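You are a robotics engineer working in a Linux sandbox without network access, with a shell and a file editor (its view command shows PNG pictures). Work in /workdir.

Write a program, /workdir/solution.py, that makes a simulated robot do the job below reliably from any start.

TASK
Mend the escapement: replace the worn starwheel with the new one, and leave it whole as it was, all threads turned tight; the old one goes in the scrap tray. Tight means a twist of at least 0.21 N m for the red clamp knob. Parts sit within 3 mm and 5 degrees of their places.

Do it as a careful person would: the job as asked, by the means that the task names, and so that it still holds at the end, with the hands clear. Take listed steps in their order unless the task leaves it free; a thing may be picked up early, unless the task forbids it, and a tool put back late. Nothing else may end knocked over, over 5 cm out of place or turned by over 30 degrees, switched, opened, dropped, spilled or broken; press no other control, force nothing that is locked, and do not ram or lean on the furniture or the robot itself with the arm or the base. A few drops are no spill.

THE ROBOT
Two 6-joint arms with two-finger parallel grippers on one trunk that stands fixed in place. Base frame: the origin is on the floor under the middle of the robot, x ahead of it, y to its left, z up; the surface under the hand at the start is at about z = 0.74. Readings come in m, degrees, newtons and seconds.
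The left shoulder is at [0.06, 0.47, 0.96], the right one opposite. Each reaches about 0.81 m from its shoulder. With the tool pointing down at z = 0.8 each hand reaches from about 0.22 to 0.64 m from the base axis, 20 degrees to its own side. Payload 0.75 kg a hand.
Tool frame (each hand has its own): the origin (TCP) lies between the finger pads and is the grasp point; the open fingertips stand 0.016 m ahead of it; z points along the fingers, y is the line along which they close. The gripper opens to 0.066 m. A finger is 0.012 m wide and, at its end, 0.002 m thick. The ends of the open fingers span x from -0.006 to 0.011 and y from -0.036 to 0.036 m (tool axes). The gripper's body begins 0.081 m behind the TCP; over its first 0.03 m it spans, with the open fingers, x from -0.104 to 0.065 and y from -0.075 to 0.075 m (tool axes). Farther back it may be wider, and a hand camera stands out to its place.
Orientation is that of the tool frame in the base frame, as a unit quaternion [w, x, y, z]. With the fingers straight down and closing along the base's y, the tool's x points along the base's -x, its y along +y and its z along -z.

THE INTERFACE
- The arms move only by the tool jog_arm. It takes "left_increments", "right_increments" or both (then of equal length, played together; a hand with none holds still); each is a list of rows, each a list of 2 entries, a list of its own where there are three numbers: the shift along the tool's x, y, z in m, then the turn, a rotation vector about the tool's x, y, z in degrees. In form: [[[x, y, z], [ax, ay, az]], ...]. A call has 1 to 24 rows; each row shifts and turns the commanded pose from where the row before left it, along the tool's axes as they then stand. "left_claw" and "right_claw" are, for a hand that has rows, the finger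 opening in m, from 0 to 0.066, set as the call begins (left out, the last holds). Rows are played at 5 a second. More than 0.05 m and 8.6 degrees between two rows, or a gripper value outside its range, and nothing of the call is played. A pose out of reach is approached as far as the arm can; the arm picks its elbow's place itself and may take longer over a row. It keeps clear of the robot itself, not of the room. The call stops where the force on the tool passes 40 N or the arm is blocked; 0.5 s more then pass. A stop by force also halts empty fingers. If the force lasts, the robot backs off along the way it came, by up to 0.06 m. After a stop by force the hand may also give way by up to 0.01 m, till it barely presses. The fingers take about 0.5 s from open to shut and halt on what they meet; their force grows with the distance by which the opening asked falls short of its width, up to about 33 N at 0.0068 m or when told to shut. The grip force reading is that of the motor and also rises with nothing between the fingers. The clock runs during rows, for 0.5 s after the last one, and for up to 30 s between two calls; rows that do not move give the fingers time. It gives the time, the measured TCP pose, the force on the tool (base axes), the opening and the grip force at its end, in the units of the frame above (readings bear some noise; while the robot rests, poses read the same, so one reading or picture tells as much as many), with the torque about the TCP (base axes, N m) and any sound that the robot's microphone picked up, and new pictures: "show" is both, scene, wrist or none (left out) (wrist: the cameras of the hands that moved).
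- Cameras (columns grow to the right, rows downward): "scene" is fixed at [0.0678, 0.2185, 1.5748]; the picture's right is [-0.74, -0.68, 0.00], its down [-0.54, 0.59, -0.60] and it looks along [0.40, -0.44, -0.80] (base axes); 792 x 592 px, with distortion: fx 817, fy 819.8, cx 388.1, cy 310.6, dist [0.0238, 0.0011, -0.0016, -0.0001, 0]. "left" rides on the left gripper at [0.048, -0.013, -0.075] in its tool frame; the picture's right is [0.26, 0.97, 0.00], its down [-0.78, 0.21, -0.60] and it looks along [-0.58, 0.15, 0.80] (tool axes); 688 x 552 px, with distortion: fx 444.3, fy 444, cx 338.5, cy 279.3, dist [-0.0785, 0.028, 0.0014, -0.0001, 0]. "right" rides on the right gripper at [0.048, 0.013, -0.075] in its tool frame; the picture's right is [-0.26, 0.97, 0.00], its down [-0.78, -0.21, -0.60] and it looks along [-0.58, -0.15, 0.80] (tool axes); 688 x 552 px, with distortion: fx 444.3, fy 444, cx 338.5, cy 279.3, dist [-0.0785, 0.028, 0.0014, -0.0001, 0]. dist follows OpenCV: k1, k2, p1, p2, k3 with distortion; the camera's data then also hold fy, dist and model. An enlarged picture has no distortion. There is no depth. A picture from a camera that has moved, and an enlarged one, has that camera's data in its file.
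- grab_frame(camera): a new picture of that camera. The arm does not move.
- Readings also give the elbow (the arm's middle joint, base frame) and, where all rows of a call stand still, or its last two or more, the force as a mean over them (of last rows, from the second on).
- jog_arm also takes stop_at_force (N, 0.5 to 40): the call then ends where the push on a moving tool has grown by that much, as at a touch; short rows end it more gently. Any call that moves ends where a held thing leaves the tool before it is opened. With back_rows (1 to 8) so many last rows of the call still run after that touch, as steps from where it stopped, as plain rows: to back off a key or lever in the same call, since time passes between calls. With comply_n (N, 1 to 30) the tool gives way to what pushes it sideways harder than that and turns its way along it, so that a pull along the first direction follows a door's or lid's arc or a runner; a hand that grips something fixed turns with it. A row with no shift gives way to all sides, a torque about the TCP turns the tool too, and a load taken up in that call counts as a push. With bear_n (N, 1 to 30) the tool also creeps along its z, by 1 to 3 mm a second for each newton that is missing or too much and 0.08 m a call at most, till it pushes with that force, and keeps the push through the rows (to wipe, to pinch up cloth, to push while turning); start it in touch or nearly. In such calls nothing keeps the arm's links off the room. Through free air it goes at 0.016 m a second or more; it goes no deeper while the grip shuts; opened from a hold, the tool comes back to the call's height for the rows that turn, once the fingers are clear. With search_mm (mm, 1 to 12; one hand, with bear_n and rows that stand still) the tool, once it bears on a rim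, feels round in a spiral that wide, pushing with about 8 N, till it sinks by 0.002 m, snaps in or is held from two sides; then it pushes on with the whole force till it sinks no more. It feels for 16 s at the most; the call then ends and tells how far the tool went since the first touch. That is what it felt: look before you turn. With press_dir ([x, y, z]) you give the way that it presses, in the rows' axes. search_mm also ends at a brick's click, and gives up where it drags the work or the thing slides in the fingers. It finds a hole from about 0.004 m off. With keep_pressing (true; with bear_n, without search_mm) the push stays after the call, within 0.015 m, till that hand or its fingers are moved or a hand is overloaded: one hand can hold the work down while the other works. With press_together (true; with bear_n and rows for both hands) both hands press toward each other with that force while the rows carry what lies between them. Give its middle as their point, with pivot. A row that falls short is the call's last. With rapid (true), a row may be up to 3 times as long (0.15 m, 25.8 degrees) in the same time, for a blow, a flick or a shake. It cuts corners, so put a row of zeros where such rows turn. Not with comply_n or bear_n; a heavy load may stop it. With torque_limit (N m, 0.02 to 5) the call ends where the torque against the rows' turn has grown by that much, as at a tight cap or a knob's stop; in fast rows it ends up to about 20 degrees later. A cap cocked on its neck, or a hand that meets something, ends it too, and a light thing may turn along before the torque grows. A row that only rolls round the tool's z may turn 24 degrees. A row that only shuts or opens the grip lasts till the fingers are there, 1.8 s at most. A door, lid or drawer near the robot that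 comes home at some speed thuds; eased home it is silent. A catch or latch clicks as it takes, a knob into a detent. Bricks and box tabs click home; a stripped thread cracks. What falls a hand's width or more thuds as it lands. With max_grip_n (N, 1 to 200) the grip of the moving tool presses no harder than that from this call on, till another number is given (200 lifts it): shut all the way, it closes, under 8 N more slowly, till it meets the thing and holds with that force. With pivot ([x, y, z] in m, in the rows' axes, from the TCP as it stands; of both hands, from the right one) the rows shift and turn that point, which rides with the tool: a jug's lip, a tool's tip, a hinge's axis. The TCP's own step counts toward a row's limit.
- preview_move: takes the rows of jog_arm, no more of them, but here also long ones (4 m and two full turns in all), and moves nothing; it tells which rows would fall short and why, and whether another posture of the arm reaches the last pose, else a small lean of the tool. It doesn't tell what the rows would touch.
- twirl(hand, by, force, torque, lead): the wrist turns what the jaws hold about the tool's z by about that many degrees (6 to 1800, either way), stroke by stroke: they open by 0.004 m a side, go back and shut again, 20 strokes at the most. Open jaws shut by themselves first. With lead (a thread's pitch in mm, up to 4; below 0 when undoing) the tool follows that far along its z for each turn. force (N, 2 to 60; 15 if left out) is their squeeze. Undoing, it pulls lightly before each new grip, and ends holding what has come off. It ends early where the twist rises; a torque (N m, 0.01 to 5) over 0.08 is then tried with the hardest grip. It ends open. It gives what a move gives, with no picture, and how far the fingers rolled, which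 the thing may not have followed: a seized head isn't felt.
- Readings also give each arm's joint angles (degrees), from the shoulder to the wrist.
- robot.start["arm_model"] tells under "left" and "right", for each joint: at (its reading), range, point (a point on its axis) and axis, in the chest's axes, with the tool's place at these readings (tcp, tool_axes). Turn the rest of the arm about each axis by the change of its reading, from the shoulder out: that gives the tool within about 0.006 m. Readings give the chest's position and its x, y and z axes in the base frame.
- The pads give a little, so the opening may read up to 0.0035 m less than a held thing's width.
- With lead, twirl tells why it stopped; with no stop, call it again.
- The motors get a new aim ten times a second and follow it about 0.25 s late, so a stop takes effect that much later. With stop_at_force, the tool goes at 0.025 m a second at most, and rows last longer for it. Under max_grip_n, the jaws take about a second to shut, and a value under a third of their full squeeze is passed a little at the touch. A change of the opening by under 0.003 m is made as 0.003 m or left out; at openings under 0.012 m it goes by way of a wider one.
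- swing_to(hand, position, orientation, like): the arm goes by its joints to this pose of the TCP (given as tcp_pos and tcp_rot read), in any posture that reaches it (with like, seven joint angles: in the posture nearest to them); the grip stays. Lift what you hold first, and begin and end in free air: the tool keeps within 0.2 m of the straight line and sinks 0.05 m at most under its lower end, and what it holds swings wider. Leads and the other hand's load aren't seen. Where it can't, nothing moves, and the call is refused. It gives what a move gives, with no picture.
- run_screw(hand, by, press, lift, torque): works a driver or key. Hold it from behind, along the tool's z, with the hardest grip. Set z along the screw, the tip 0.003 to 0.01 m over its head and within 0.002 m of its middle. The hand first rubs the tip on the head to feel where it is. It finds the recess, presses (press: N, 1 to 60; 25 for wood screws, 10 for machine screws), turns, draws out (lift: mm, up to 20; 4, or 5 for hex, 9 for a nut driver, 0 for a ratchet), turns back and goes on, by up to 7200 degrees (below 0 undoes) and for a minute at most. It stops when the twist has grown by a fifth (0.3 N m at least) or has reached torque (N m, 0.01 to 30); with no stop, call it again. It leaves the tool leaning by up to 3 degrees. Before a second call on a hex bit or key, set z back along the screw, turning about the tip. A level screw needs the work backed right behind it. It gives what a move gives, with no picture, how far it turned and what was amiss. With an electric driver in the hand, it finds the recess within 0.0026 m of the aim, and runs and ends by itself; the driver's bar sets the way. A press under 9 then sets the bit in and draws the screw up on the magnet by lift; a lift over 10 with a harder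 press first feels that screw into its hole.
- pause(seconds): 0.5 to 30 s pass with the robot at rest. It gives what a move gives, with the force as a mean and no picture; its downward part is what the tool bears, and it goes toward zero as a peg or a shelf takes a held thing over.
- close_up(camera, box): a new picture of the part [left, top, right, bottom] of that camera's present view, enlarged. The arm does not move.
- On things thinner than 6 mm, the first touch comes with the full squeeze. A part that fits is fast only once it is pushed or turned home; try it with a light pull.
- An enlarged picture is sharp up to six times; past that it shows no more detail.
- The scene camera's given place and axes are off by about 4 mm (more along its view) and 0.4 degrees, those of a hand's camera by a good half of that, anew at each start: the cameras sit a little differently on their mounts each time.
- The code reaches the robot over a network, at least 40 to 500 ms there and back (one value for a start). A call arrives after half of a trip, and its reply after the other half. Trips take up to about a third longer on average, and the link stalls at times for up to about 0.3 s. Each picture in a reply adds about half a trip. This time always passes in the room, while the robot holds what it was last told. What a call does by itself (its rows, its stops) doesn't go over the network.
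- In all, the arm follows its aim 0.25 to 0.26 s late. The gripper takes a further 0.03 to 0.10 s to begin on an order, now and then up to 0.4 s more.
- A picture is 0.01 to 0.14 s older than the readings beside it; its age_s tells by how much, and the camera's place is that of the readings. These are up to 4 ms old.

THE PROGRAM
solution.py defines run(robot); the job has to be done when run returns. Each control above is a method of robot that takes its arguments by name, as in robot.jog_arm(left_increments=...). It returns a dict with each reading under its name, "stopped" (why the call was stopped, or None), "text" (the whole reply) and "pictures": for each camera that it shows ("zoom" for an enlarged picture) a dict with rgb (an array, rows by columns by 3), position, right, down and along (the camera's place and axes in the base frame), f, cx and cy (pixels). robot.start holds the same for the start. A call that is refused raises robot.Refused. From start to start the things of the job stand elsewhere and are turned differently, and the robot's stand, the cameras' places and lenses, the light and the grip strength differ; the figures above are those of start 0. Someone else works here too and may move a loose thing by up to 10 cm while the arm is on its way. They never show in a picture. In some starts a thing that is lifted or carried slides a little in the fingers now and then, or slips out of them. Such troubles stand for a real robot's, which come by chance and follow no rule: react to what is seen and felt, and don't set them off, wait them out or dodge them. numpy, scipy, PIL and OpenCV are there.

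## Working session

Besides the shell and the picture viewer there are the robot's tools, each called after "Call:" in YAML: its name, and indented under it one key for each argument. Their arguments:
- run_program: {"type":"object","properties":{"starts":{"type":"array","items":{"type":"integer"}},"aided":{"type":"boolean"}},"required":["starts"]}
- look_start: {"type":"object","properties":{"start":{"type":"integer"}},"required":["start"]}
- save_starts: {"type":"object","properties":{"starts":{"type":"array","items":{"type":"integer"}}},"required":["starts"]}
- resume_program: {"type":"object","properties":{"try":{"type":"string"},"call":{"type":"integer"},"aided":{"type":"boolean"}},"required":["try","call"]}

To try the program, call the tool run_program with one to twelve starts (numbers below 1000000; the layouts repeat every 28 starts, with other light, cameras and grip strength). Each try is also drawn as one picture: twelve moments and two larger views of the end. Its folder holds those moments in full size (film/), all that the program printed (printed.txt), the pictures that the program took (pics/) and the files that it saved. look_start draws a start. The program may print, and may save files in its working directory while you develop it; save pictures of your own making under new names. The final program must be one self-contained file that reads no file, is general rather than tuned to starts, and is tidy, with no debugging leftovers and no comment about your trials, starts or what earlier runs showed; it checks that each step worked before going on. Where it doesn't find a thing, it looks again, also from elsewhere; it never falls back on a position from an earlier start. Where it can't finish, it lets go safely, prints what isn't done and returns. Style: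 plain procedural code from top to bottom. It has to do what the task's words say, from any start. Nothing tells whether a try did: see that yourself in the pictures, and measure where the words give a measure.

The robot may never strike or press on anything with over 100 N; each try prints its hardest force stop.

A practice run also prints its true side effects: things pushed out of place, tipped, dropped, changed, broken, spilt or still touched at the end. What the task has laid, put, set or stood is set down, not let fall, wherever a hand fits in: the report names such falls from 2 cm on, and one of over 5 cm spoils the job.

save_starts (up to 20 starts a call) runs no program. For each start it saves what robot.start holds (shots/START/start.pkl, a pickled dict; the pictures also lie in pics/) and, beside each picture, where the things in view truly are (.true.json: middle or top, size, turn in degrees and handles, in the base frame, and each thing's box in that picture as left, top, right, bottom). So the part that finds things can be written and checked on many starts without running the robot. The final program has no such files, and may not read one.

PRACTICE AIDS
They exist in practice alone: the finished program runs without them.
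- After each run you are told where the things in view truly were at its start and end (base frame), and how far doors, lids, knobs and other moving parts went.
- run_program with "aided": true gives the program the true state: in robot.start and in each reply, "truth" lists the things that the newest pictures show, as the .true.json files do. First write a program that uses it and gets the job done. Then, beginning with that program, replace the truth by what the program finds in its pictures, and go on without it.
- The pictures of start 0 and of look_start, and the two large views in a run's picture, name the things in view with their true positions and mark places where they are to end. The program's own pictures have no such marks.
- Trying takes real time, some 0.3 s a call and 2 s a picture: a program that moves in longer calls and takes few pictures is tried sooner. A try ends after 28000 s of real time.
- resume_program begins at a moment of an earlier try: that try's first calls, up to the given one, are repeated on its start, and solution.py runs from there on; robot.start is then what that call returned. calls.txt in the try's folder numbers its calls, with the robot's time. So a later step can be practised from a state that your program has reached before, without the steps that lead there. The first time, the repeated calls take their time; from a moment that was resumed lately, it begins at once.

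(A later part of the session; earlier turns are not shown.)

```bash
cd /workdir && cat src/e_look.py src/f_survey.py
```

```text
# ---------------------------------------------------------------- sighting things


TABLE, TRAY_FLOOR = 0.74, 0.744
HOUSING, KNOB, GUARD, WORN, NEW, TRAY = 'housing', 'red clamp knob', 'yellow guard', 'worn starwheel', 'new starwheel', 'scrap tray'
SEATED, ON_TABLE, IN_TRAY, ASTRAY = 'on the housing', 'on the table', 'in the tray', 'astray'

# A pinch: a point of the part, the place on the pads that takes it, the width there, and the hand's yaws unless the part is round.
BY_HEAD = {'point': (0, 0, 0.0188), 'pad': (0, 0, 0.0047), 'width': 0.028}
BY_HUB = {'point': (0, 0, 0.018), 'pad': (0.003, 0, 0.008), 'width': 0.022}
BY_SIDES = {'point': (0, 0, 0.0055), 'pad': (0.002, 0, 0.0112), 'width': 0.050, 'yaws': (90, -90)}
BY_ENDS = [{**BY_SIDES, 'point': (0, y, 0.0055), 'width': 0.0385, 'yaws': (0, 180)} for y in (0.0368, -0.0368)]

# period and twins: turns that look alike and nearly alike; entry: how far the pegs go in; tips: tilts about x and y in which it may lie.
WHEEL = {'size': (0.028, 0.028, 0.030), 'area': 2e-3, 'period': 90, 'twins': (0, 45),
         'seat': shift(0, 0, 0.026), 'entry': 0.016, 'pinches': [BY_HUB], 'tips': [(0, 25), (0, 55)]}
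PARTS = {
    HOUSING: {'body': housing_shape(), 'size': (0.058, 0.082, 0.055)},
    KNOB: {'body': knob_shape(), 'size': (0.015, 0.015, 0.025), 'hue': (-12, 9, 0.5), 'area': 7e-4, 'period': 72, 'twins': (0, 24, 48),
           'seat': shift(0, -0.0441, 0.045), 'entry': 0.0093, 'pinches': [BY_HEAD], 'tips': [(0, 63), (0, 90)]},
    GUARD: {'body': guard_shape(), 'size': (0.025, 0.056, 0.011), 'hue': (37, 54, 0.58), 'area': 4.5e-3, 'period': 180, 'twins': (0,),
            'seat': shift(0, 0, 0.034), 'entry': 0.0203, 'pinches': [BY_SIDES, *BY_ENDS], 'tips': [(0, 25), (20, 0), (0, 50)]},
    WORN: {**WHEEL, 'body': wheel_shape(PLAIN, 5), 'hue': (20, 38, 0.33)},
    NEW: {**WHEEL, 'body': wheel_shape(GREEN, 4.17), 'hue': (120, 152, 0.38)},
    TRAY: {'body': tray_shape(), 'size': (0.060, 0.050, 0.028), 'hue': (11, 24, 0.55), 'area': 1.2e-2, 'period': 180, 'twins': (0,)}}


def seat_of(job, name):
    return job['at'][HOUSING] @ PARTS[name]['seat']


def seated(job):
    return [name for name, place in job['place'].items() if place == SEATED]


def screens(job, C, but, arm=None):
    """What may stand between a camera and a thing: the other things, and the hand's own fingers and load."""
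    others = [(PARTS[name]['body'], inv(C) @ T, 0.3 * MM) for name, T in job['at'].items() if name not in (TRAY, *but)]
    if arm:
        others.append((fingers_shape(arm['gap']), inv(arm['mount']), 1 * MM))
        if arm['load'] and arm['load'] not in but:
            others.append((PARTS[arm['load']]['body'], inv(arm['mount']) @ arm['hold'], 1.5 * MM))
    return others


def calibrate(arm):
    """The camera's true place on the hand, from where it sees the fingers. A poor fit may have found only one of them."""
    pic, body, T0 = picture(arm), fingers_shape(arm['gap']), inv(arm['stated_mount'])
    seen = fit(pic, body, inv(arm['mount']), arm['mount_doubt'])
    if seen['share'] < 0.85:
        starts = sweep(pic, body, [shift(0, 0, z * MM) @ T0 for z in range(-10, 11, 2)], (), 42)
        rival = best(fit(pic, body, T0, MOUNT_DOUBT, start=start) for start in starts)
        if rival['count'] > 1.1 * seen['count']:
            seen = rival
    note('   mount', arm['hand'], tw(arm['stated_mount'] @ seen['pose']), seen['share'], seen['count'])  # DEV
    if seen['share'] > 0.65:
        arm['mount'], arm['mount_doubt'] = inv(seen['pose']), seen['doubt'] + spread([0.3] * 3, [0.02] * 3)


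def sensitivity(arm, W):
    """How the arm's errors show in the pose at which its camera sees a thing at W."""
    J = np.c_[forward(arm, arm['q'] + arm['error'][:6])[1], np.eye(6)[:, :3]]
    return -np.vstack([W[:3, :3].T @ (J[:3] + np.cross(J[3:].T, W[:3, 3] - tool(arm)[:3, 3]).T), W[:3, :3].T @ J[3:]])


def arm_doubt(arm, W):
    H = sensitivity(arm, W)
    return H @ arm['error_doubt'] @ H.T


def learn(arm, W, doubt, seen):
    """Put the arm's errors right by a sighting of a thing that was expected at W."""
    gain = arm['error_doubt'] @ sensitivity(arm, W).T @ np.linalg.inv(doubt)
    for _ in range(2):
        arm['error'] += gain @ to_twist(inv(W) @ camera(arm) @ seen['pose'])
    arm['error_doubt'] = arm['error_doubt'] - gain @ (doubt - seen['doubt']) @ gain.T


def pixels(pic, T, length):
    return min(110, length * pic['f'] / max(T[2, 3], 0.08))


def whole_shape(job, names):
    return joined(PARTS[HOUSING]['body'], *[placed(PARTS[name]['body'], inv(job['at'][HOUSING]) @ job['at'][name]) for name in names])


def best(fits):
    return max(fits, key=lambda seen: seen['count'])


def sight_housing(job, arm, but=None):
    """The housing is fixed to the table, so each sight of it tells where the hand truly is.
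    Its many parallel edges can be mistaken for one another, so a poor fit is tried against others beside it."""
    W, pic, C = job['at'][HOUSING], picture(arm), camera(arm)
    arm['error_doubt'] += np.diag(np.r_[[0.1 * DEG] * 6, [0.3 * MM] * 3] ** 2)
    fast = [name for name in seated(job) if name not in (KNOB, but)]
    body, others, T0 = whole_shape(job, fast), screens(job, C, [HOUSING, *fast], arm), inv(C) @ W
    doubt = arm_doubt(arm, W) + spread([0.02] * 3, [0.02] * 3)
    seen = fit(pic, body, T0, doubt, others)
    if seen['share'] < 0.85 or seen['count'] < 170:
        wide = 4 * doubt + spread([3] * 3, [0] * 3)
        swept = sweep(pic, body, turned(T0, (-4, 0, 4)), others, pixels(pic, T0, 0.005 + 3 * np.sqrt(np.trace(doubt[:2, :2]))))[0]
        rival = best([fit(pic, body, T0, wide, others, swept, WIDE)] +
                     [fit(pic, body, T0, wide, others, T0 @ shift(0, y * MM, 0)) for y in (-9, -4.5, 4.5, 9)])
        if rival['count'] > max(1.25 * seen['count'] + 10, 80) and rival['share'] > 0.6:
            note('   JUMP', seen['share'], seen['count'])  # DEV
            arm['error_doubt'] = 4 * arm['error_doubt'] + np.diag([0] * 6 + [(3 * MM) ** 2] * 3)
            seen, doubt = rival, wide
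    good = seen['share'] > 0.6 and seen['count'] > 35
    log(arm, HOUSING, seen, tw(inv(T0) @ seen['pose']), good)  # DEV
    if good:
        learn(arm, W, doubt, seen)
    return good


def fit_part(pic, name, T0, doubt, others, span=0):
    """The best fit of a part near a pose, in any of the turns that look nearly alike; a span (m) widens the search."""
    part, starts = PARTS[name], turned(T0, PARTS[name]['twins'])
    if span:
        starts = [sweep(pic, part['body'], turned(T, (-12, -6, 0, 6, 12)), others, pixels(pic, T0, span))[0] for T in starts]
    return best(fit(pic, part['body'], T0 @ turn('z', twin), doubt, others, start, WIDE if span else NARROW) for twin, start in zip(part['twins'], starts))


def sight(job, arm, name):
    """Find a standing part in the hand camera's picture, near where it was. What stands level also tells how the hand leans."""
    pic, C, W, place = picture(arm), camera(arm), job['at'][name], job['place'][name]
    pegged = place == SEATED and name != KNOB
    own = {SEATED: spread([0.5, 0.5, 0.3], [0.2, 0.2, 1.5]) if pegged else spread([0.7, 0.7, 2], [0.3, 0.3, 20]),
           ASTRAY: spread([4] * 3, [5] * 3)}.get(place, spread([8, 8, 0.3], [0.3, 0.3, 10]))
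    others, doubt = screens(job, C, [name], arm), arm_doubt(arm, W) + own
    seen = fit(pic, PARTS[name]['body'], inv(C) @ W, doubt, others) if pegged else fit_part(pic, name, inv(C) @ W, doubt, others)
    if seen['share'] < 0.7 and not pegged:
        seen = best([seen, fit_part(pic, name, inv(C) @ W, doubt, others, 0.005 if place == SEATED else 0.025)])
    good = seen['share'] > 0.5 and seen['count'] > 30
    log(arm, name, seen, tw(inv(W) @ C @ seen['pose']), good)  # DEV
    if good and place in (ON_TABLE, IN_TRAY):
        learn(arm, level(C @ seen['pose'], W[2, 3]), doubt, seen)
        job['at'][name] = level(camera(arm) @ seen['pose'], W[2, 3])
    elif good and pegged:
        job['at'][name] = level(W @ from_twist(own @ np.linalg.solve(doubt, to_twist(inv(W) @ C @ seen['pose']))), W[2, 3])
    elif good:
        T = C @ seen['pose']
        job['at'][name] = T if place == ASTRAY else level(T, T[2, 3])
    return good


def sight_load(job, arm):
    """How the held part sits in the fingers; it may have slid toward their tips."""
    name, pic, to_camera = arm['load'], picture(arm), inv(arm['mount'])
    body, others, doubt = PARTS[name]['body'], screens(job, camera(arm), [name], arm), spread([2, 2, 2], [2, 2, 4])
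    seen = fit(pic, body, to_camera @ arm['hold'], doubt, others)
    if seen['share'] < 0.7:
        seen = best([seen] + [fit(pic, body, to_camera @ shift(0, 0, z * MM) @ arm['hold'], 4 * doubt, others, reaches=WIDE) for z in range(-6, 16, 3)])
    if seen['share'] < 0.5:
        seen = best([seen, fit_part(pic, name, to_camera @ arm['hold'], 9 * doubt, others, 0.009)])
    good = seen['share'] > 0.45 and seen['count'] > 35
    log(arm, 'held ' + name, seen, tw(inv(to_camera @ arm['hold']) @ seen['pose']), good)  # DEV
    if good:
        arm['hold'] = arm['mount'] @ seen['pose']
    return good

# ---------------------------------------------------------------- getting about and finding things


CELL = 0.0025
GRID = np.stack(np.meshgrid(np.arange(0.1, 0.7, CELL), np.arange(-0.45, 0.5, CELL), TABLE, indexing='ij'), -1)[:, :, 0]


def gap_to(job, name, points):
    """The distance from points to a thing's footprint, seen from above."""
    size, p = np.array(PARTS[name]['size'][:2]), np.abs(carry(inv(level(job['at'][name], TABLE)), points)[..., :2])
    return np.linalg.norm(p, axis=-1) - size[0] if size[0] == size[1] else np.linalg.norm((p - size).clip(0), axis=-1)


def span_of(name, W):
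    """The lowest and the highest that a thing reaches."""
    heights = carry(W, PARTS[name]['body']['edges'][:, :3])[:, 2]
    return heights.min(), heights.max()


def part_pose(arm):
    return tool(arm) @ arm['hold']


def travel(arm, goal):
    if not move(arm, goal) or np.linalg.norm((tool(arm) - goal)[:3, 3]) > 0.04:
        raise Setback(f"the {arm['hand']} hand met something on its way")


def go(job, arm, goal):
    """Up, across and down: over everything on the way, and no higher than that needs."""
    here, load = tool(arm), arm['load']
    if np.linalg.norm((goal - here)[:2, 3]) > 0.015 or np.linalg.norm(way_to(here, goal)[3:]) > 20 * DEG:
        path = np.linspace(here[:3, 3], goal[:3, 3], 20)
        width, hang = 0.07, 0.03
        if load:
            width, hang = PARTS[load]['size'][1] + 0.02, max(T[2, 3] - span_of(load, T @ arm['hold'])[0] for T in (here, goal))
        tops = [span_of(name, T)[1] for name, T in job['at'].items() if gap_to(job, name, path).min() < width]
        height = max([TABLE + 0.025, *tops]) + hang + 0.014
        for via in (here, goal):
            if via[2, 3] < height - 0.003:
                travel(arm, raised(via, height - via[2, 3]))
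            elif via is goal and here[2, 3] > goal[2, 3] + 0.05:
                travel(arm, raised(via, 0.03))
    travel(arm, goal)


def park(job, arm):
    if not arm['parked']:
        go(job, arm, hand_pose((0.25, 0.34 * arm['side'], TABLE + 0.25), -50 * arm['side']))
        arm['parked'] = True


def call_in(job, arm):
    """One hand works at a time; the other waits aside."""
    park(job, job['arms'][arm is job['arms'][0]])
    arm['parked'] = False


def scene_view(job):
    for arm in job['arms']:
        park(job, arm)
    return dict(job['robot'].grab_frame(camera='scene')['pictures']['scene']), job['scene'], None


def hand_view(job, arm, T):
    call_in(job, arm)
    go(job, arm, T)
    grip(arm, OPEN, show='wrist')
    calibrate(arm)
    if HOUSING in job['at'] and sight_housing(job, arm):
        map_table(job, picture(arm), camera(arm))
    return picture(arm), camera(arm), arm


def lookout(arm, point, height, back, by=0):
    """A pose from which the hand's camera sees a point, drawn back further where the point is far."""
    back = max(back, np.linalg.norm((point - arm['point'][1])[:2]) - 0.55)
    return hand_pose((*point[:2], TABLE + height), bearing(arm, point) + by) @ shift(back, 0, 0)


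def take_bearings(job, arm):
    """Before a hand goes near anything, full views of the housing tell it where it truly is."""
    if not arm['placed']:
        for height in (0.16, 0.11):
            hand_view(job, arm, lookout(arm, job['at'][HOUSING][:3, 3], height, 0.05))
        arm['placed'] = True


def near_views(job, point):
    """Pictures from above a point, each with its camera's pose and its arm."""
    for arm in sorted(job['arms'], key=lambda arm: (arm['parked'], -arm['side'] * point[1])):
        for by, height in ((0, 0.12), (60, 0.11), (-60, 0.11), (0, 0.19), (-110 * arm['side'], 0.14)):
            T = lookout(arm, point, height, 0.2 * height + 0.05 * (abs(by) > 90), by)
            if strain(arm, raised(T, -0.03)) < 12 and np.linalg.norm((T[:3, 3] - point)[:2]) < 0.16:
                take_bearings(job, arm)
                yield hand_view(job, arm, T)


def wide_views(job):
    """Pictures of the whole table: the fixed camera's, then the hands' from high above."""
    yield scene_view(job)
    for x, y, yaw in ((0.28, 0.06, -10), (0.28, 0.24, -10), (0.42, 0.2, -90)):
        for arm in job['arms']:
            yield hand_view(job, arm, hand_pose((x, y * arm['side'], TABLE + 0.22), yaw * arm['side'], -8))


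def candidates(job, name, pic, C, z):
    """The places of the patches of a thing's colour, those nearest to its last place first."""
    part, near = PARTS[name], job['at'].get(name, job['at'].get(HOUSING, shift(0.4, 0, 0)))[:3, 3]
    places = [p for p, area in patches(pic, C, part['hue'], z + part['size'][2] / 2) if 0.15 < area / part['area'] < 2.5 and np.linalg.norm((p - near)[:2]) < 0.45]
    return [shift(p[0], p[1], z) for p in sorted(places, key=lambda p: np.linalg.norm((p - near)[:2]))[:4]]


def find_housing(job, first):
    body = joined(PARTS[HOUSING]['body'], *[placed(PARTS[name]['body'], PARTS[name]['seat']) for name in seated(job)])
    for pic, C, arm in chain([(first, job['scene'], None)], wide_views(job)):
        for W in candidates(job, GUARD, pic, C, TABLE + 0.04):
            T0, others = inv(C) @ level(W, TABLE), screens(job, C, [], arm)
            T0 = sweep(pic, body, turned(T0, range(0, 360, 6)), others, pixels(pic, T0, 0.035))[0]
            seen = fit(pic, body, T0, spread([15] * 3, [4, 4, 6] if arm else [0.5, 0.5, 6]), others)
            note('   find housing', tw(C @ seen['pose']), seen['share'], seen['count'])  # DEV
            if seen['share'] > 0.45 and seen['count'] > 150:
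                W = job['at'][HOUSING] = level(C @ seen['pose'], TABLE)
                job['at'].update({name: seat_of(job, name) for name in seated(job)})
                if not arm:
                    job['scene'] = shift(*(W - C @ seen['pose'])[:3, 3]) @ C
                return
    raise RuntimeError('the escapement was not found')


def supported(job, name, W):
    """Whether a part could truly lie at W, within reach: its picture on the leaflet could not."""
    under = [span_of(other, T)[1] for other, T in job['at'].items() if other != name and gap_to(job, other, W[:3, 3]) < PARTS[name]['size'][1]]
    reach = min(np.linalg.norm((W[:3, 3] - arm['point'][1])[:2]) for arm in job['arms'])
    return -0.006 < span_of(name, W)[0] - TABLE < max([TABLE, *under]) - TABLE + 0.006 and reach < REACH + 0.11


def lying(name, W, tip):
    """Poses of a thing at W with a tilt about its x and y, turned every way."""
    part, T = PARTS[name], turn('x', tip[0]) @ turn('y', tip[1])
    T = shift(*-carry(T, (0, 0, part['size'][2] / 2))[:2], -span_of(name, T)[0]) @ T
    return [at @ T for at in turned(W, range(0, 360, 10) if any(tip) else range(0, part['period'] // len(part['twins']), 6))]


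def spot(job, name, pic, C, arm):
    """Look for a thing at every patch of its colour; note where it is, and what it rests on.
    A hand's camera also finds a part that lies on the housing or has tipped over."""
    part, others, finds = PARTS[name], screens(job, C, [name], arm), []
    loose = arm and name != TRAY
    doubt, span = (spread([15] * 3, [12] * 3), 0.004) if loose else (spread([8, 8, 6], [2, 2, 10]), 0)
    for tip, z in product([(0, 0), *part['tips']], (TABLE, TABLE + 0.035)) if loose else [((0, 0), TABLE)]:
        if any(tip) and any(seen['share'] > 0.85 for seen in finds):
            break
        for W in candidates(job, name, pic, C, z):
            if z == TABLE or gap_to(job, HOUSING, W[:3, 3]) < 0.02:
                T0 = sweep(pic, part['body'], lying(name, inv(C) @ W, tip), others, pixels(pic, inv(C) @ W, 0.004 + 0.5 * part['size'][1]))[0]
                seen = fit_part(pic, name, T0, doubt, others, span)
                note('   spot', name, tip, tw(C @ seen['pose']), seen['share'], seen['count'])  # DEV
                if seen['share'] > 0.6 and seen['count'] > 50 and (not loose or supported(job, name, C @ seen['pose'])):
                    finds.append(seen)
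    if not finds:
        return False
    W = C @ best(finds)['pose']
    if name in job['at']:
        off = yaw_of(W) - yaw_of(job['at'][name])
        W = W @ turn('z', wrapped(off, part['period']) - off)
    job['at'][name], job['place'][name] = resting(job, name, W) if loose else (level(W, TABLE), ON_TABLE)
    return True


def resting(job, name, W):
    """What a part at this pose rests on, and its pose made true to that."""
    off = to_twist(inv(seat_of(job, name)) @ W)
    if tilt_of(W) < 4 and np.hypot(*off[:2]) < 0.002 and -0.002 < off[2] < (0.009 if name == KNOB else 0.002):
        return level(W, W[2, 3] - off[2] * (name != KNOB)), SEATED
    if tilt_of(W) < 4 and W[2, 3] < TRAY_FLOOR + 0.005 and TRAY in job['at'] and gap_to(job, TRAY, W[:3, 3]) == 0:
        return level(W, TRAY_FLOOR), IN_TRAY
    if tilt_of(W) < 3 and abs(W[2, 3] - TABLE) < 0.003:
        return level(W, TABLE), ON_TABLE
    return W, ASTRAY


def find(job, name):
    views = [near_views(job, job['at'][name][:3, 3])] if name in job['at'] else []
    if not any(spot(job, name, *view) for group in views + [wide_views(job)] for view in group):
        raise RuntimeError(f'the {name} was not found')


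def map_table(job, pic, C):
    """Mark the cells in which a picture shows the plain table top that surrounds the housing."""
    X = carry(inv(C), GRID.reshape(-1, 3))
    uv = project(pic, X).reshape(*GRID.shape[:2], 2).astype(np.float32)
    _, saturation, bright = cv2.split(cv2.remap(colours(pic), uv, None, cv2.INTER_NEAREST))
    bright = cv2.GaussianBlur(bright, (0, 0), 0.8)
    ring = (np.abs(gap_to(job, HOUSING, GRID) - 0.04) < 0.02) & (saturation < 0.15) & (bright > 0.6)
    if ring.sum() > 300:
        bright /= np.median(bright[ring])
        even = cv2.morphologyEx(bright, cv2.MORPH_GRADIENT, np.ones((3, 3))) < 0.1
        plain = even & (saturation < 0.15) & (np.abs(bright - 1) < 0.3) & (X[:, 2] > 0.05).reshape(even.shape)
        labels = cv2.connectedComponents(plain.astype(np.uint8), connectivity=4)[1]
        touching = np.bincount(labels[ring & plain], minlength=labels.max() + 1) > 40
        job['table'] |= cv2.morphologyEx(touching[labels].astype(np.uint8), cv2.MORPH_CLOSE, np.ones((5, 5))) > 0


def look_round(job, pic):
    """The fixed camera tells where the table is bare, and whether something on it has been moved."""
    map_table(job, pic, job['scene'])
    for name in [name for name, place in job['place'].items() if place == ON_TABLE]:
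        last = job['at'].get(name)
        if spot(job, name, pic, job['scene'], None) and last is not None and not 0.015 < np.linalg.norm((job['at'][name] - last)[:2, 3]) < 0.2:
            job['at'][name] = last


def free_spots(job, name):
    """Level poses on the bare table with room for a part and the fingers, the handiest first.
    The knob is easily knocked over, so it keeps away from the housing; and the way to a spot had better not lead past loose things."""
    W, size = job['at'][HOUSING], PARTS[name]['size']
    room = cv2.distanceTransform(job['table'].astype(np.uint8), cv2.DIST_L2, 5) * CELL + 0.008
    handy = np.linalg.norm(GRID - W[:3, 3], axis=-1) + 0.6 * (GRID[..., 0] - W[0, 3] + 0.05).clip(0) + 40 * (STAND + 0.16 - GRID[..., 0]).clip(0) ** 2
    if name == KNOB:
        handy += 3 * (0.12 - gap_to(job, HOUSING, GRID)).clip(0)
    for other in [other for other in job['at'] if other != name]:
        room = np.minimum(room, gap_to(job, other, GRID) - 0.006)
        if other != HOUSING and job['place'][other] != SEATED:
            passing = np.min([gap_to(job, other, GRID + s * (W[:3, 3] - GRID)) for s in np.linspace(0, 0.8, 8)], 0)
            handy += 2 * (size[1] + 0.05 * (other == KNOB) - passing).clip(0)
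    spots = []
    for yaw in (0, 90, -90) if name == GUARD else (0,):
        along = np.round((W @ turn('z', yaw))[:2, 1] * (size[1] - size[0]) / CELL).astype(int)
        spare = np.min([np.roll(room, k * along, (0, 1)) for k in (-1, 0, 1)], 0) - size[0] - 0.016
        cost = handy - 3 * spare.clip(None, 0.015) + abs(yaw) / 3000
        fits, facing = spare[::4, ::4] > 0, turn('z', yaw_of(W) + yaw)
        spots += [(c, shift(*p) @ facing) for c, p in zip(cost[::4, ::4][fits], GRID[::4, ::4][fits])]
    return [T for _, T in sorted(spots, key=lambda item: item[0])]
```

```bash
cd /workdir && cat src/g_hands.py src/h_task.py src/dev_hooks.py; cat dev/plans.py dev/brief.py dev/t_drop.py
```

```text
# ---------------------------------------------------------------- handling


def opening_for(pinch):
    return min(OPEN, pinch['width'] + 0.015)


def holding(arm):
    return abs(arm['gap'] - arm['pinch']['width'] + 0.001) < 0.003 and not arm['slipped']


def grasp_pose(W, pinch, yaw, lean):
    tipped = from_twist(np.r_[carry(W, pinch['point']), unit(np.cross((0, 0, 1), W[:3, 2])) * tilt_of(W) * DEG])
    return tipped @ hand_pose((0, 0, 0), yaw, lean) @ inv(shift(*pinch['pad'])) @ shift(0, 0, -0.1 * MM * abs(lean))


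def crowding(job, name, pinch, T):
    """The cost of a pose of the open hand, by its points that touch the table or come within 2 mm of another thing. Infinite if the palm does."""
    half = opening_for(pinch) / 2
    links = [(x, side * (half + y), z) for side in (1, -1) for x in (-0.03, 0, 0.03) for y, z in ((0.045, -0.04), (0.042, -0.081))]
    palm = [(x, y, -0.081) for x in (-0.104, -0.07, 0.035, 0.065) for y in np.linspace(-0.075, 0.075, 7)]
    points = carry(raised(T, 0.0015), np.vstack([fingers_shape(2 * half)['edges'][::6, :3], links, palm]))
    near = points[:, 2] < TABLE + 0.002
    for other, W in job['at'].items():
        if other != name and (other != TRAY or gap_to(job, TRAY, T[:3, 3]) > 0) and gap_to(job, other, points).min() < 0.015:
            P = carry(inv(W), points)
            near |= np.any([(P @ planes[:, :3].T < planes[:, 3] + 0.002).all(1) for planes in PARTS[other]['body']['solids']], 0)
    return np.inf if near[-len(palm):].any() else 2 * near.sum()


def grasps(job, name, W, real=True):
    """The ways to take a part at W: their cost, arm, pinch, yaw and lean, and the tool's pose on the part. Only a wheel is readily taken aslant.
    A loose part that truly lies there also has makeshift ways, steep or by an end, which serve only to bring it to a better spot."""
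    ways, wheel, loose = [], name in (WORN, NEW), real and job['place'][name] != SEATED
    gentle = (0, 5, 10, 15, -12) if wheel else (0, 12, -12)
    for arm, pinch in product(job['arms'], PARTS[name]['pinches']):
        rounds = np.arange(-165, 166, 15) if tilt_of(W) > 20 else np.arange(-75, 91, 15)
        yaws = yaw_of(W) + np.array(pinch['yaws']) if 'yaws' in pinch else bearing(arm, W[:3, 3]) // 15 * 15 + rounds
        for yaw, lean in product(yaws, gentle + (25, 35, 45, -25, -35)):
            makeshift = pinch in BY_ENDS or lean not in gentle or name == KNOB and lean != 0
            if loose or not makeshift:
                way = {'arm': arm, 'pinch': pinch, 'yaw': yaw, 'lean': lean, 'makeshift': makeshift, 'on': inv(W) @ grasp_pose(W, pinch, yaw, lean)}
                failures = sum(tried['arm'] is arm and tried['pinch'] is pinch and abs(wrapped(yaw - tried['yaw'])) < 20 for tried in job['tried'])
                way['cost'] = strain(arm, W @ way['on']) + 3 * failures + (6 if makeshift else 0 if wheel else abs(lean))
                if real and way['cost'] < np.inf:
                    way['cost'] += crowding(job, name, pinch, W @ way['on'])
                ways.append(way)
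    return [way for way in ways if way['cost'] < np.inf]


def easiest(ways, goals=None):
    """The cost of the easiest grasp, with that of the easiest goal for it, and that grasp."""
    costs = [way['cost'] + (strain(way['arm'], np.array(goals) @ way['on']).min() if goals else 0) for way in ways]
    return min(zip(costs, ways), key=lambda item: item[0], default=(np.inf, None))


def take_hold(job, name, way):
    """Come down on a part in steps, looking at each, and shut the fingers on it."""
    arm, first, place = way['arm'], job['at'][name], job['place'][name]
    take_bearings(job, arm)
    call_in(job, arm)
    job['tried'].append(way)
    arm['pinch'] = way['pinch']

    def goal(height):
        W = job['at'][name]
        return grasp_pose(W, way['pinch'], way['yaw'] + wrapped(yaw_of(W) - yaw_of(first)) * (name == GUARD), way['lean']) @ shift(0, 0, -height)
    go(job, arm, goal(0.06))
    grip(arm, opening_for(arm['pinch']), show='wrist')
    calibrate(arm)
    for height in (0.035, 0.022, 0, None):
        anchored = sight_housing(job, arm)
        if not sight(job, arm, name) and not (anchored and place == SEATED and name != KNOB):
            raise Setback(f'the {name} is not where it was')
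        if np.linalg.norm((job['at'][name] - first)[:2, 3]) > 0.03:
            raise Setback(f'the {name} has been moved')
        if height is not None:
            settle(arm, goal(height), 2 * MM if height else 1 * MM)
    note('   grasp miss', way_to(tool(arm), goal(0))[:3] / MM)  # DEV
    if np.linalg.norm((tool(arm) - goal(0))[:3, 3]) > 0.004:
        raise Setback(f'the fingers did not get round the {name}')
    shut_on(job, arm, name)
    job['tried'].clear()


def shut_on(job, arm, name):
    grip(arm, 0)
    say(arm, '   gripped')  # DEV
    if not holding(arm):
        raise Setback(f'the fingers missed the {name}')
    arm['hold'] = inv(tool(arm)) @ job['at'][name]
    arm['hold'][1, 3] -= carry(arm['hold'], arm['pinch']['point'])[1]


def lift(job, arm, name):
    by = 0.012 + (PARTS[name]['entry'] if job['place'][name] == SEATED and name != KNOB else 0)
    arm['load'], start = name, tool(arm)
    del job['at'][name], job['place'][name]
    for height in (0.4 * by, by):
        move(arm, raised(start, height), pace=0.006, free=False)
        say(arm, '   lifted')  # DEV
    look_at_both(job, arm)


def look_at_both(job, arm):
    """Where the hand is and how its load sits; False if the load is felt but not seen."""
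    sight_housing(job, arm)
    if not holding(arm):
        raise Setback(f"the {arm['load']} is no longer in the fingers")
    return sight_load(job, arm)


def lower(arm, goal):
    """Down past a pose until something bears the load; gives how far above the pose that was."""
    for past in (0.004, 0.008, 0.012, 0.016):
        move(arm, raised(goal, -past), pace=0.006, free=False)
        above = tool(arm)[2, 3] - goal[2, 3]
        note('      lower', past, way_to(tool(arm), goal)[:3] / MM, arm['reply'][arm['hand'] + '_force'])  # DEV
        if above + past > 0.003:
            break
    relax(arm)
    return above


def let_go(job, arm, name, W, place):
    job['at'][name], job['place'][name], arm['load'] = W, place, None
    grip(arm, opening_for(arm['pinch']))
    move(arm, tool(arm) @ shift(0, 0, -0.035), pace=0.012, show='wrist')
    sight_housing(job, arm, but=name)
    if not sight(job, arm, name):
        raise Setback(f'the {name} is not seen {place}')


def as_held(arm):
    return {'arm': arm, 'pinch': arm['pinch'], 'on': inv(arm['hold']), 'cost': 0}


def nearest_goal(way, goals):
    costs = strain(way['arm'], np.array(goals) @ way['on'])
    if costs.min() == np.inf:
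        raise Setback('a part is held so that its place is out of reach')
    return goals[costs.argmin()]


def over_tray(job, arm, W):
    """Look at the tray before going into it; gives W moved to its middle."""
    for height in (0.05, 0.09, 0.09):
        go(job, arm, raised(W @ inv(arm['hold']), height) @ shift(0.3 * height, 0, 0))
        seen = sight(job, arm, TRAY)
        if not seen:
            spot(job, TRAY, picture(arm), camera(arm), arm)
        W = shift(*(job['at'][TRAY] - W)[:2, 3], 0) @ W
        if seen:
            return W
    raise Setback(f'the {TRAY} is not where it was')


def set_down(job, arm, W, place):
    if place == IN_TRAY:
        W = over_tray(job, arm, W)
    go(job, arm, raised(W @ inv(arm['hold']), 0.025))
    seen = look_at_both(job, arm)
    settle(arm, raised(W @ inv(arm['hold']), 0.010), 3 * MM)
    if lower(arm, W @ inv(arm['hold'])) > 0.009 and seen:
        job['table'] &= np.linalg.norm(GRID - W[:3, 3], axis=-1) > 0.03
        raise Setback(f"something is in the way under the {arm['load']}")
    let_go(job, arm, arm['load'], level(part_pose(arm), W[2, 3]), place)


def aim_for(arm, W):
    """The tool's pose that brings the held part to W. The knob is turned by the wrist, so there the hand stays plumb."""
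    T = W @ inv(arm['hold'])
    if arm['load'] == KNOB:
        T = hand_pose(T[:3, 3], yaw_of(T @ DOWN))
        T = shift(*(W - T @ arm['hold'])[:3, 3]) @ T
    return T


def off_seat(arm, seat):
    """How far the held part's holes are beside their pegs, and how high it is above its seat."""
    miss = to_twist(inv(seat) @ part_pose(arm))
    lever = {KNOB: 0, GUARD: 0.044}.get(arm['load'], 0.006)
    return np.hypot(abs(miss[0]) + lever * abs(miss[5]), miss[1]), miss[2]


def look_closely(job, arm):
    if not look_at_both(job, arm):
        raise Setback(f"the {arm['load']} is not seen well enough in the fingers")


def insert(job, arm, seat):
    """Hover over the pegs until the camera shows the holes in line, then go down; where it lands on them, aim off against its drift."""
    name, entry, drift = arm['load'], PARTS[arm['load']]['entry'], np.zeros(2)
    go(job, arm, aim_for(arm, raised(seat, entry + 0.014)))
    look_closely(job, arm)
    for beside in np.array([(0, 0), (0, 0), (0, 0), (0.7, 0), (-0.7, 0), (0, 0.7), (0, -0.7)]) * MM:
        aim = seat @ shift(*beside - drift, 0)
        for _ in range(4):
            settle(arm, aim_for(arm, raised(aim, entry + 0.004)), 0.7 * MM)
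            look_closely(job, arm)
            note('   hover', np.array(off_seat(arm, aim)) / MM, tw(inv(seat) @ part_pose(arm)))  # DEV
            if off_seat(arm, aim)[0] < 0.7 * MM:
                break
        for height in np.arange(entry + 0.001, -0.007, -0.003):
            move(arm, aim_for(arm, raised(aim, height)), pace=0.003, free=False, wiggle=1)
            note('      down', height / MM, tw(inv(seat) @ part_pose(arm)), arm['reply'][arm['hand'] + '_force'])  # DEV
            if off_seat(arm, seat)[1] - height > 0.0045:
                break
        look_closely(job, arm)
        note('   stopped', tw(inv(seat) @ part_pose(arm)))  # DEV
        home = off_seat(arm, seat)[1] < (entry - 0.001 if name == KNOB else 0.0015)
        drift = (drift + 0.7 * ((inv(seat) @ part_pose(arm))[:2, 3] - beside)).clip(-1.5 * MM, 1.5 * MM)
        relax(arm)
        if home:
            return
        move(arm, raised(tool(arm), entry + 0.004 - off_seat(arm, seat)[1]), pace=0.004, free=False)
    raise Setback(f'the {name} does not go home')

# ---------------------------------------------------------------- the job


STROKE = 160
FIRM, ENOUGH = 0.38, 0.30


def regrip_knob(job, arm, to):
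    relax(arm)
    grip(arm, opening_for(BY_HEAD))
    roll(arm, to, show='wrist')
    sight_housing(job, arm)
    if not sight(job, arm, KNOB):
        raise Setback(f'the {KNOB} is not seen on its stud')
    note('   knob height', (job['at'][KNOB] - seat_of(job, KNOB))[:3, 3] / MM)  # DEV
    settle(arm, grasp_pose(job['at'][KNOB], BY_HEAD, yaw_of(tool(arm) @ DOWN), 0), 1 * MM)
    shut_on(job, arm, KNOB)


def knob_height(job):
    return job['at'][KNOB][2, 3] - seat_of(job, KNOB)[2, 3]


def comes_off(arm):
    start = tool(arm)
    move(arm, raised(start, 0.006), pace=0.003, free=False)
    note('   rise', (tool(arm) - start)[:3, 3] / MM, arm['reply'][arm['hand'] + '_force'])  # DEV
    return tool(arm)[2, 3] - start[2, 3] > 0.0012


def unscrew(job, arm):
    for _ in range(14):
        roll(arm, STROKE)
        if knob_height(job) > 0.003 and comes_off(arm):
            return
        regrip_knob(job, arm, -STROKE)
    raise Setback(f'the {KNOB} does not come off')


def twist_on(arm):
    return arm['reply'][arm['hand'] + '_wrist_torque'][2]


def tighten(arm):
    """Turn on in short steps while reading the twist; gives the most that it reached."""
    peak, loaded = 0, 0
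    while peak < FIRM and loaded < 40 and roll_of(arm) > -STROKE:
        slack = twist_on(arm) < 0.1
        play(arm, turned(arm['aim'], [3, 6] if slack and peak < 0.1 else [2]), still=2)
        peak, loaded = max(peak, twist_on(arm)), loaded + (not slack)
        note('      twist', roll_of(arm), twist_on(arm), arm['gap'])  # DEV
    return peak


def bear_down(arm, z):
    """Until its thread has caught, the knob is pressed lightly on the stud; z is the hand's height when it last rested there."""
    move(arm, raised(tool(arm), z - tool(arm)[2, 3] - 0.003), pace=0.003, free=False)


def screw_home(job, arm):
    """Stroke by stroke, the camera following the knob down its thread, until it is tight on the guard."""
    for stroke in range(14):
        height, z = knob_height(job), tool(arm)[2, 3]
        if stroke > 3 and height > 0.0055:
            break
        if height > 0.005:
            bear_down(arm, z)
        free = roll(arm, -STROKE, 6 if height < 0.0016 else 23, torque_limit=0.15)
        say(arm, '   stroke')  # DEV
        if tool(arm)[2, 3] > z + 0.001:
            bear_down(arm, z)
        peak = 0 if free else tighten(arm)
        if peak > ENOUGH:
            let_go(job, arm, KNOB, raised(seat_of(job, KNOB), max(0, height - 0.0005)), SEATED)
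            note('   TIGHT', peak, knob_height(job) / MM)  # DEV
            job['tight'] = knob_height(job) < 0.0015
            if job['tight']:
                return print(f'The {KNOB} was turned tight with {peak:.2f} N m.')
            take_hold(job, KNOB, {'arm': arm, 'pinch': BY_HEAD, 'yaw': bearing(arm, job['at'][KNOB][:3, 3]), 'lean': 0})
            break
        regrip_knob(job, arm, STROKE)
    unscrew(job, arm)
    lift(job, arm, KNOB)
    raise Setback(f'the {KNOB} did not run down its thread')


def goals_for(job, name, place):
    if place == IN_TRAY:
        return turned(level(job['at'][TRAY], TRAY_FLOOR), range(0, 360, 15))
    return turned(seat_of(job, name), range(0, 360, {NEW: 90, GUARD: 360, KNOB: 15}[name]))


def least_cost(job, name, ways, goals):
    return easiest(ways)[0] + (easiest(grasps(job, name, goals[0], False))[0] if goals else 0)


def way_by_table(job, name, ways, goals=None):
    """The handiest free spot of the table that one of the grasps reaches with ease, and from which the goals can be reached.
    Gives the cost of the whole way, the grasp and the poses at that spot."""
    least, found = least_cost(job, name, ways, goals), (np.inf, None, None)
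    for W in free_spots(job, name):
        poses = turned(W, [0] if name == GUARD else range(0, 360, 15))
        cost, way = easiest(ways, poses)
        if cost < found[0] - 1:
            cost += crowding(job, name, way['pinch'], nearest_goal(way, poses) @ way['on'])
            cost += easiest(grasps(job, name, W, False), goals)[0] if goals else 0
        if cost < found[0] - 1:
            found = cost, way, poses
        if cost < least + (5 if goals else 3):
            break
    return found


def set_aside(job, arm):
    name = arm['load']
    move(arm, raised(tool(arm), 0.02), pace=0.006, free=False)
    _, way, poses = way_by_table(job, name, [as_held(arm)])
    if not way:
        raise RuntimeError(f'there is no room within reach for the {name}')
    set_down(job, arm, nearest_goal(way, poses), ON_TABLE)


def plan(job, name, place):
    """A grasp, its goals and their place: the part's own, or a spot of the table if no hand reaches both ends with ease."""
    ways, goals = grasps(job, name, job['at'][name]), None if place == ON_TABLE else goals_for(job, name, place)
    cost, way = easiest([way for way in ways if goals and not way['makeshift']], goals)
    if cost < least_cost(job, name, ways, goals) + 7:
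        return way, goals, place
    for _ in chain([None], wide_views(job) if ways else []):
        detour, first, poses = way_by_table(job, name, sorted(ways, key=lambda way: way['cost'])[:60], goals)
        if min(cost, detour) < np.inf:
            return (way, goals, place) if cost < detour + 4 else (first, poses, ON_TABLE)
    raise RuntimeError(f'no way within reach was found for the {name}')


def transfer(job, name, place):
    look_round(job, scene_view(job)[0])
    for lost in [other for other in job['place'] if other not in job['at']]:
        find(job, lost)
    way, goals, reached = plan(job, name, place)
    arm = way['arm']
    note('PLAN', name, reached, arm['hand'], way['yaw'], way['lean'], way['pinch']['point'][1], round(way['cost'], 1), tw(goals[0]))  # DEV
    take_hold(job, name, way)
    if name == KNOB and job['place'][KNOB] == SEATED:
        if place == SEATED:
            return screw_home(job, arm)
        job['tight'] = False
        unscrew(job, arm)
    lift(job, arm, name)
    check(job, name + ' held')  # DEV
    W = nearest_goal(as_held(arm), goals)
    if reached != SEATED:
        return set_down(job, arm, W, reached)
    insert(job, arm, W)
    check(job, name + ' in')  # DEV
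    W = level(part_pose(arm), part_pose(arm)[2, 3] if name == KNOB else W[2, 3])
    if name != KNOB:
        return let_go(job, arm, name, W, SEATED)
    job['at'][KNOB], job['place'][KNOB], arm['load'] = W, SEATED, None
    screw_home(job, arm)


def recover(job, name):
    """After a setback: empty the fingers, draw them clear, and find the part again."""
    for arm in job['arms']:
        if arm['load'] and holding(arm):
            set_aside(job, arm)
        elif not arm['parked']:
            if arm['load']:
                job['at'][arm['load']], job['place'][arm['load']] = part_pose(arm), ASTRAY
            arm['load'], arm['slipped'], arm['placed'] = None, False, False
            grip(arm, min(OPEN, arm['gap'] + 0.014))
            move(arm, tool(arm) @ shift(0, 0, -0.04), pace=0.012)
            find(job, name)


def done(job, name, place):
    return job['place'].get(name) == place and ((name, place) != (KNOB, SEATED) or job['tight'])


def bring(job, name, place):
    shaken = False
    for _ in range(12):
        try:
            if shaken:
                recover(job, name)
                shaken = False
                check(job, 'recovered')  # DEV
            if not done(job, name, place):
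                transfer(job, name, place)
                check(job, name + ' ' + job['place'][name])  # DEV
            if done(job, name, place):
                return
        except Setback as setback:
            print(f'Trying again: {setback}.')
            check(job, 'setback')  # DEV
            shaken = True
    raise RuntimeError(f'the {name} could not be put {place}')


def inspect(job):
    unseen = [NEW, GUARD, KNOB]
    for _, _, arm in near_views(job, job['at'][HOUSING][:3, 3]):
        unseen = [name for name in unseen if not sight(job, arm, name)]
        if not unseen:
            return
    raise RuntimeError(f"the {' and the '.join(unseen)} could not be seen in place")


def withdraw(job, arm):
    """Whatever is still held is lowered until it rests; then the hand opens and goes aside."""
    if arm['load'] and holding(arm):
        drop = span_of(arm['load'], part_pose(arm))[0] - TABLE + 0.008
        move(arm, raised(tool(arm), -drop), pace=0.005, free=False, stop_at_force=15)
    arm['load'] = None
    if not arm['parked']:
        grip(arm, min(OPEN, arm['gap'] + 0.014))
        move(arm, raised(tool(arm), 0.03), pace=0.012)
        park(job, arm)


STEPS = [(KNOB, ON_TABLE), (GUARD, ON_TABLE), (WORN, IN_TRAY), (NEW, SEATED), (GUARD, SEATED), (KNOB, SEATED)]


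def run(robot):
    job = {'robot': robot, 'arms': [make_arm(robot, hand) for hand in ('left', 'right')], 'at': {}, 'tried': [], 'tight': True,
           'place': {KNOB: SEATED, GUARD: SEATED, WORN: SEATED, NEW: ON_TABLE, TRAY: ON_TABLE},
           'scene': stated_pose(robot.start['pictures']['scene']), 'table': np.zeros(GRID.shape[:2], bool)}
    begin(job)  # DEV
    try:
        first = dict(robot.start['pictures']['scene'])
        find_housing(job, first)
        look_round(job, first)
        for name, place in STEPS:
            bring(job, name, place)
        inspect(job)
        print('The escapement is mended.')
    except (Setback, RuntimeError, robot.Refused) as trouble:
        print(f'Stopped: {trouble}.')
        for name, place in STEPS[2:]:
            if not done(job, name, place):
                print(f"Not done: the {name} is not {'tight ' * (name == KNOB)}{place}.")
    for arm in sorted(job['arms'], key=lambda arm: arm['parked']):
        try:
            withdraw(job, arm)
        except (Setback, robot.Refused) as trouble:
            print(f"The {arm['hand']} hand could not be taken aside: {trouble}.")
    finish(job)  # DEV

import pickle
np.set_printoptions(precision=2, suppress=True, linewidth=200, legacy='1.25')
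LOG, CALLS, COUNT = [], [], [0]
import builtins
NOTES = None
def jot(*a): builtins.print(*a, file=NOTES, flush=True)
def print(*a): jot(*a); builtins.print(*a)
def note(*a): jot(*[round(float(x), 3) if isinstance(x, float) else x for x in a])
def remark(arm):
    r = arm['reply']; h = arm['hand']
    CALLS.append({'hand': h, 'time': r['time'], 'q': arm['q'].copy(), 'aim': arm.get('dev_aim'), 'force': r[h + '_force'], 'torque': r[h + '_wrist_torque'], 'gap': arm['gap'], 'load': arm['load'], 'stopped': r['stopped'], 'truth': r.get('truth')})
    extra = [l for l in r['text'].split('\n') if l and not l.startswith(('left', 'right', 'chest', 'time', 'picture', 'Picture', 'stopped', 'truth', 'stops so far'))]
    extra += [l[:200] for l in r['text'].split('\n') if 'out of reach' in l]
    if extra or r['stopped']: jot('   !!', r['time'], h, r['stopped'], extra)
def tw(T):
    v = to_twist(T); return np.round(np.r_[v[:3] * 1000, np.degrees(v[3:])], 2)
def say(arm, tag):
    r = arm['reply']; h = arm['hand']
    jot(tag, 't', r['time'], 'tool', tool(arm)[:3, 3] * 1000, 'J', r[h + '_joint angles'], 'F', r[h + '_force'], r[h + '_wrist_torque'], 'gap', r[h + '_finger_gap'], r[h + '_grip_force'])
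def log(arm, name, seen, change, good):
    jot('   see', arm['reply']['time'], name, change, round(seen['share'], 2), seen['count'], '' if good else 'BAD')
    LOG.append({'hand': arm['hand'], 'time': arm['reply']['time'], 'name': name, 'seen': seen, 'q': arm['q'].copy(), 'gap': arm['gap'], 'mount': arm['mount'].copy(), 'good': good,
                'position': list(arm['pic']['position']), 'age': arm['pic']['age_s'], 'load': arm['load'], 'hold': arm.get('hold'), 'at': dict(JOB['at']), 'camera': camera(arm)})
class Counted:
    def __init__(self, robot): self.robot, self.start, self.Refused = robot, robot.start, robot.Refused
    def __getattr__(self, name):
        def call(**k):
            COUNT[0] += 1
            return getattr(self.robot, name)(**k)
        return call
def begin(job):
    global JOB, NOTES
    NOTES = open('notes.txt', 'w')
    JOB = job
    job['robot'] = Counted(job['robot'])
    for arm in job['arms']: arm['robot'] = job['robot']
def state_of(job):
    s = {k: v for k, v in job.items() if k not in ('robot', 'arms', 'tried')}; s['tried'] = []
    s['arms'] = [{k: v for k, v in a.items() if k not in ('robot', 'pic', 'reply')} for a in job['arms']]
    return s
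def check(job, tag):
    jot('=====', tag, 'call', COUNT[0], ' '.join(f"{n.split()[0]}:{T[0,3]*1000:.0f},{T[1,3]*1000:.0f},{T[2,3]*1000:.0f},{yaw_of(T):.0f}" for n, T in job['at'].items()))
    pickle.dump(state_of(job), open(f'state_{COUNT[0]}.pkl', 'wb'))
    finish(job)
def finish(job):
    pickle.dump({'log': LOG, 'calls': CALLS, 'state': state_of(job)}, open('log.pkl', 'wb'))
def zoom(job, arm, P, half):
    pic = picture(arm); u, v = project(pic, carry(inv(camera(arm)), [P]))[0]
    u = int(np.clip(u, half * 1.25, 688 - half * 1.25)); v = int(np.clip(v, half, 552 - half))
    job['robot'].close_up(camera=arm['hand'], box=[int(u - half * 1.25), v - half, int(u + half * 1.25), v + half])
import sys,time
exec(open('/workdir/dev/all.py').read()); exec(open('/workdir/dev/lay.py').read())
note=lambda *a:None
class R: pass
for s in map(int,sys.argv[1:]):
    r=R(); r.start=pickle.load(open(f'/workdir/shots/{s}/start.pkl','rb')); th=layout(s)
    job={'robot':r,'arms':[make_arm(r,h) for h in ('left','right')],'at':{},'tried':[],'relayed':[],'place':{KNOB:SEATED,GUARD:SEATED,WORN:SEATED,NEW:ON_TABLE,TRAY:ON_TABLE},'scene':stated_pose(r.start['pictures']['scene'])}
    job['at'][HOUSING]=shift(*th['yellow guard']['centre'][:2],TABLE)
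    for n in (KNOB,GUARD,WORN): job['at'][n]=seat_of(job,n)
    job['at'][NEW]=shift(*th[NEW]['centre'][:2],TABLE); t=th.get(TRAY,{'centre':[.52,-.24],'yaw':-98}); job['at'][TRAY]=shift(*t['centre'][:2],TABLE)@turn('z',t['yaw'])
    job['table']=(GRID[...,0]>.21)&(GRID[...,0]<.56)&(np.abs(GRID[...,1])<.33)
    out=[]; t0=time.time()
    for name,place in STEPS:
        for k in range(4):
            way,goals,reached=plan(job,name,place); arm=way['arm']; W=nearest_goal(way,goals)
            fars=[np.linalg.norm(carry(T@way['on'],[0,0,-.2])-arm['point'][1]) for T in (job['at'][name],W)]
            out.append(f"{name.split()[0][:3]}>{reached.split()[-1][:3]} {arm['hand'][0].upper()}{way['yaw']:.0f}/{way['lean']} {fars[0]*1000:.0f},{fars[1]*1000:.0f}"+(f" @{W[0,3]*100:.0f},{W[1,3]*100:.0f}" if reached==ON_TABLE else ''))
            job['at'][name],job['place'][name]=W,reached
            if reached==place: break
    print(s,' | '.join(out),f'{time.time()-t0:.0f}s')
import sys,re,glob
for d in sorted(sum([glob.glob(f'/workdir/runs/{a}*') for a in sys.argv[1:]],[]), key=lambda d:(d.split('/')[-1][:3],int(d.split('start')[-1]))):
    L=open(d+'/notes.txt').read().split('\n')
    print(d.split('/')[-1],'stops',sum(l.startswith('   stopped') for l in L),'hovers',sum('hover' in l for l in L),'jumps',sum('JUMP' in l for l in L),
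          'mount',min([float(l.split()[-2]) for l in L if l.startswith('   mount')]),' '.join(l.strip() for l in L if 'TIGHT' in l),
          'BAD',[re.match(r'\s+see ([\d.]+) (.*?) \[',l).groups() for l in L if 'BAD' in l and 'housing' not in l])
    last=''
    for l in L:
        if l.startswith(('=====','PLAN')) and 'setback' not in l: last=l[:45]
        if ('!!' in l and 'torque grew' not in l) or l.startswith(('Trying','Stopped','Not done','Traceback')) or 'Error' in l: print('     ',l.strip()[:150],'|',last)
DROPS = {GUARD: 4}
_travel = travel
RNG = [None]
def travel(arm, goal):
    name, here = arm['load'], tool(arm)
    if RNG[0] is None: RNG[0] = np.random.default_rng(int(abs(JOB['at'][HOUSING][0, 3]) * 1e7))
    if name and DROPS.get(name, 0) > 0 and np.linalg.norm((goal - here)[:2, 3]) > 0.03:
        DROPS[name] -= 1
        s = RNG[0].uniform(0.0, 0.85)
        way = way_to(here, goal)
        def at(s): return pose_of(here[:3, 3] + way[:3] * s, cv2.Rodrigues(way[3:] * s)[0] @ here[:3, :3])
        move(arm, at(s))
        note('DROP', name, s, tw(part_pose(arm)))
        try: move(arm, at(min(1, s + 0.3)), claw=opening_for(arm['pinch']))
        except Setback: pass
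        grip(arm, 0)
        arm['slipped'] = True
        raise Setback(f'test drop of the {name}')
    _travel(arm, goal)
```

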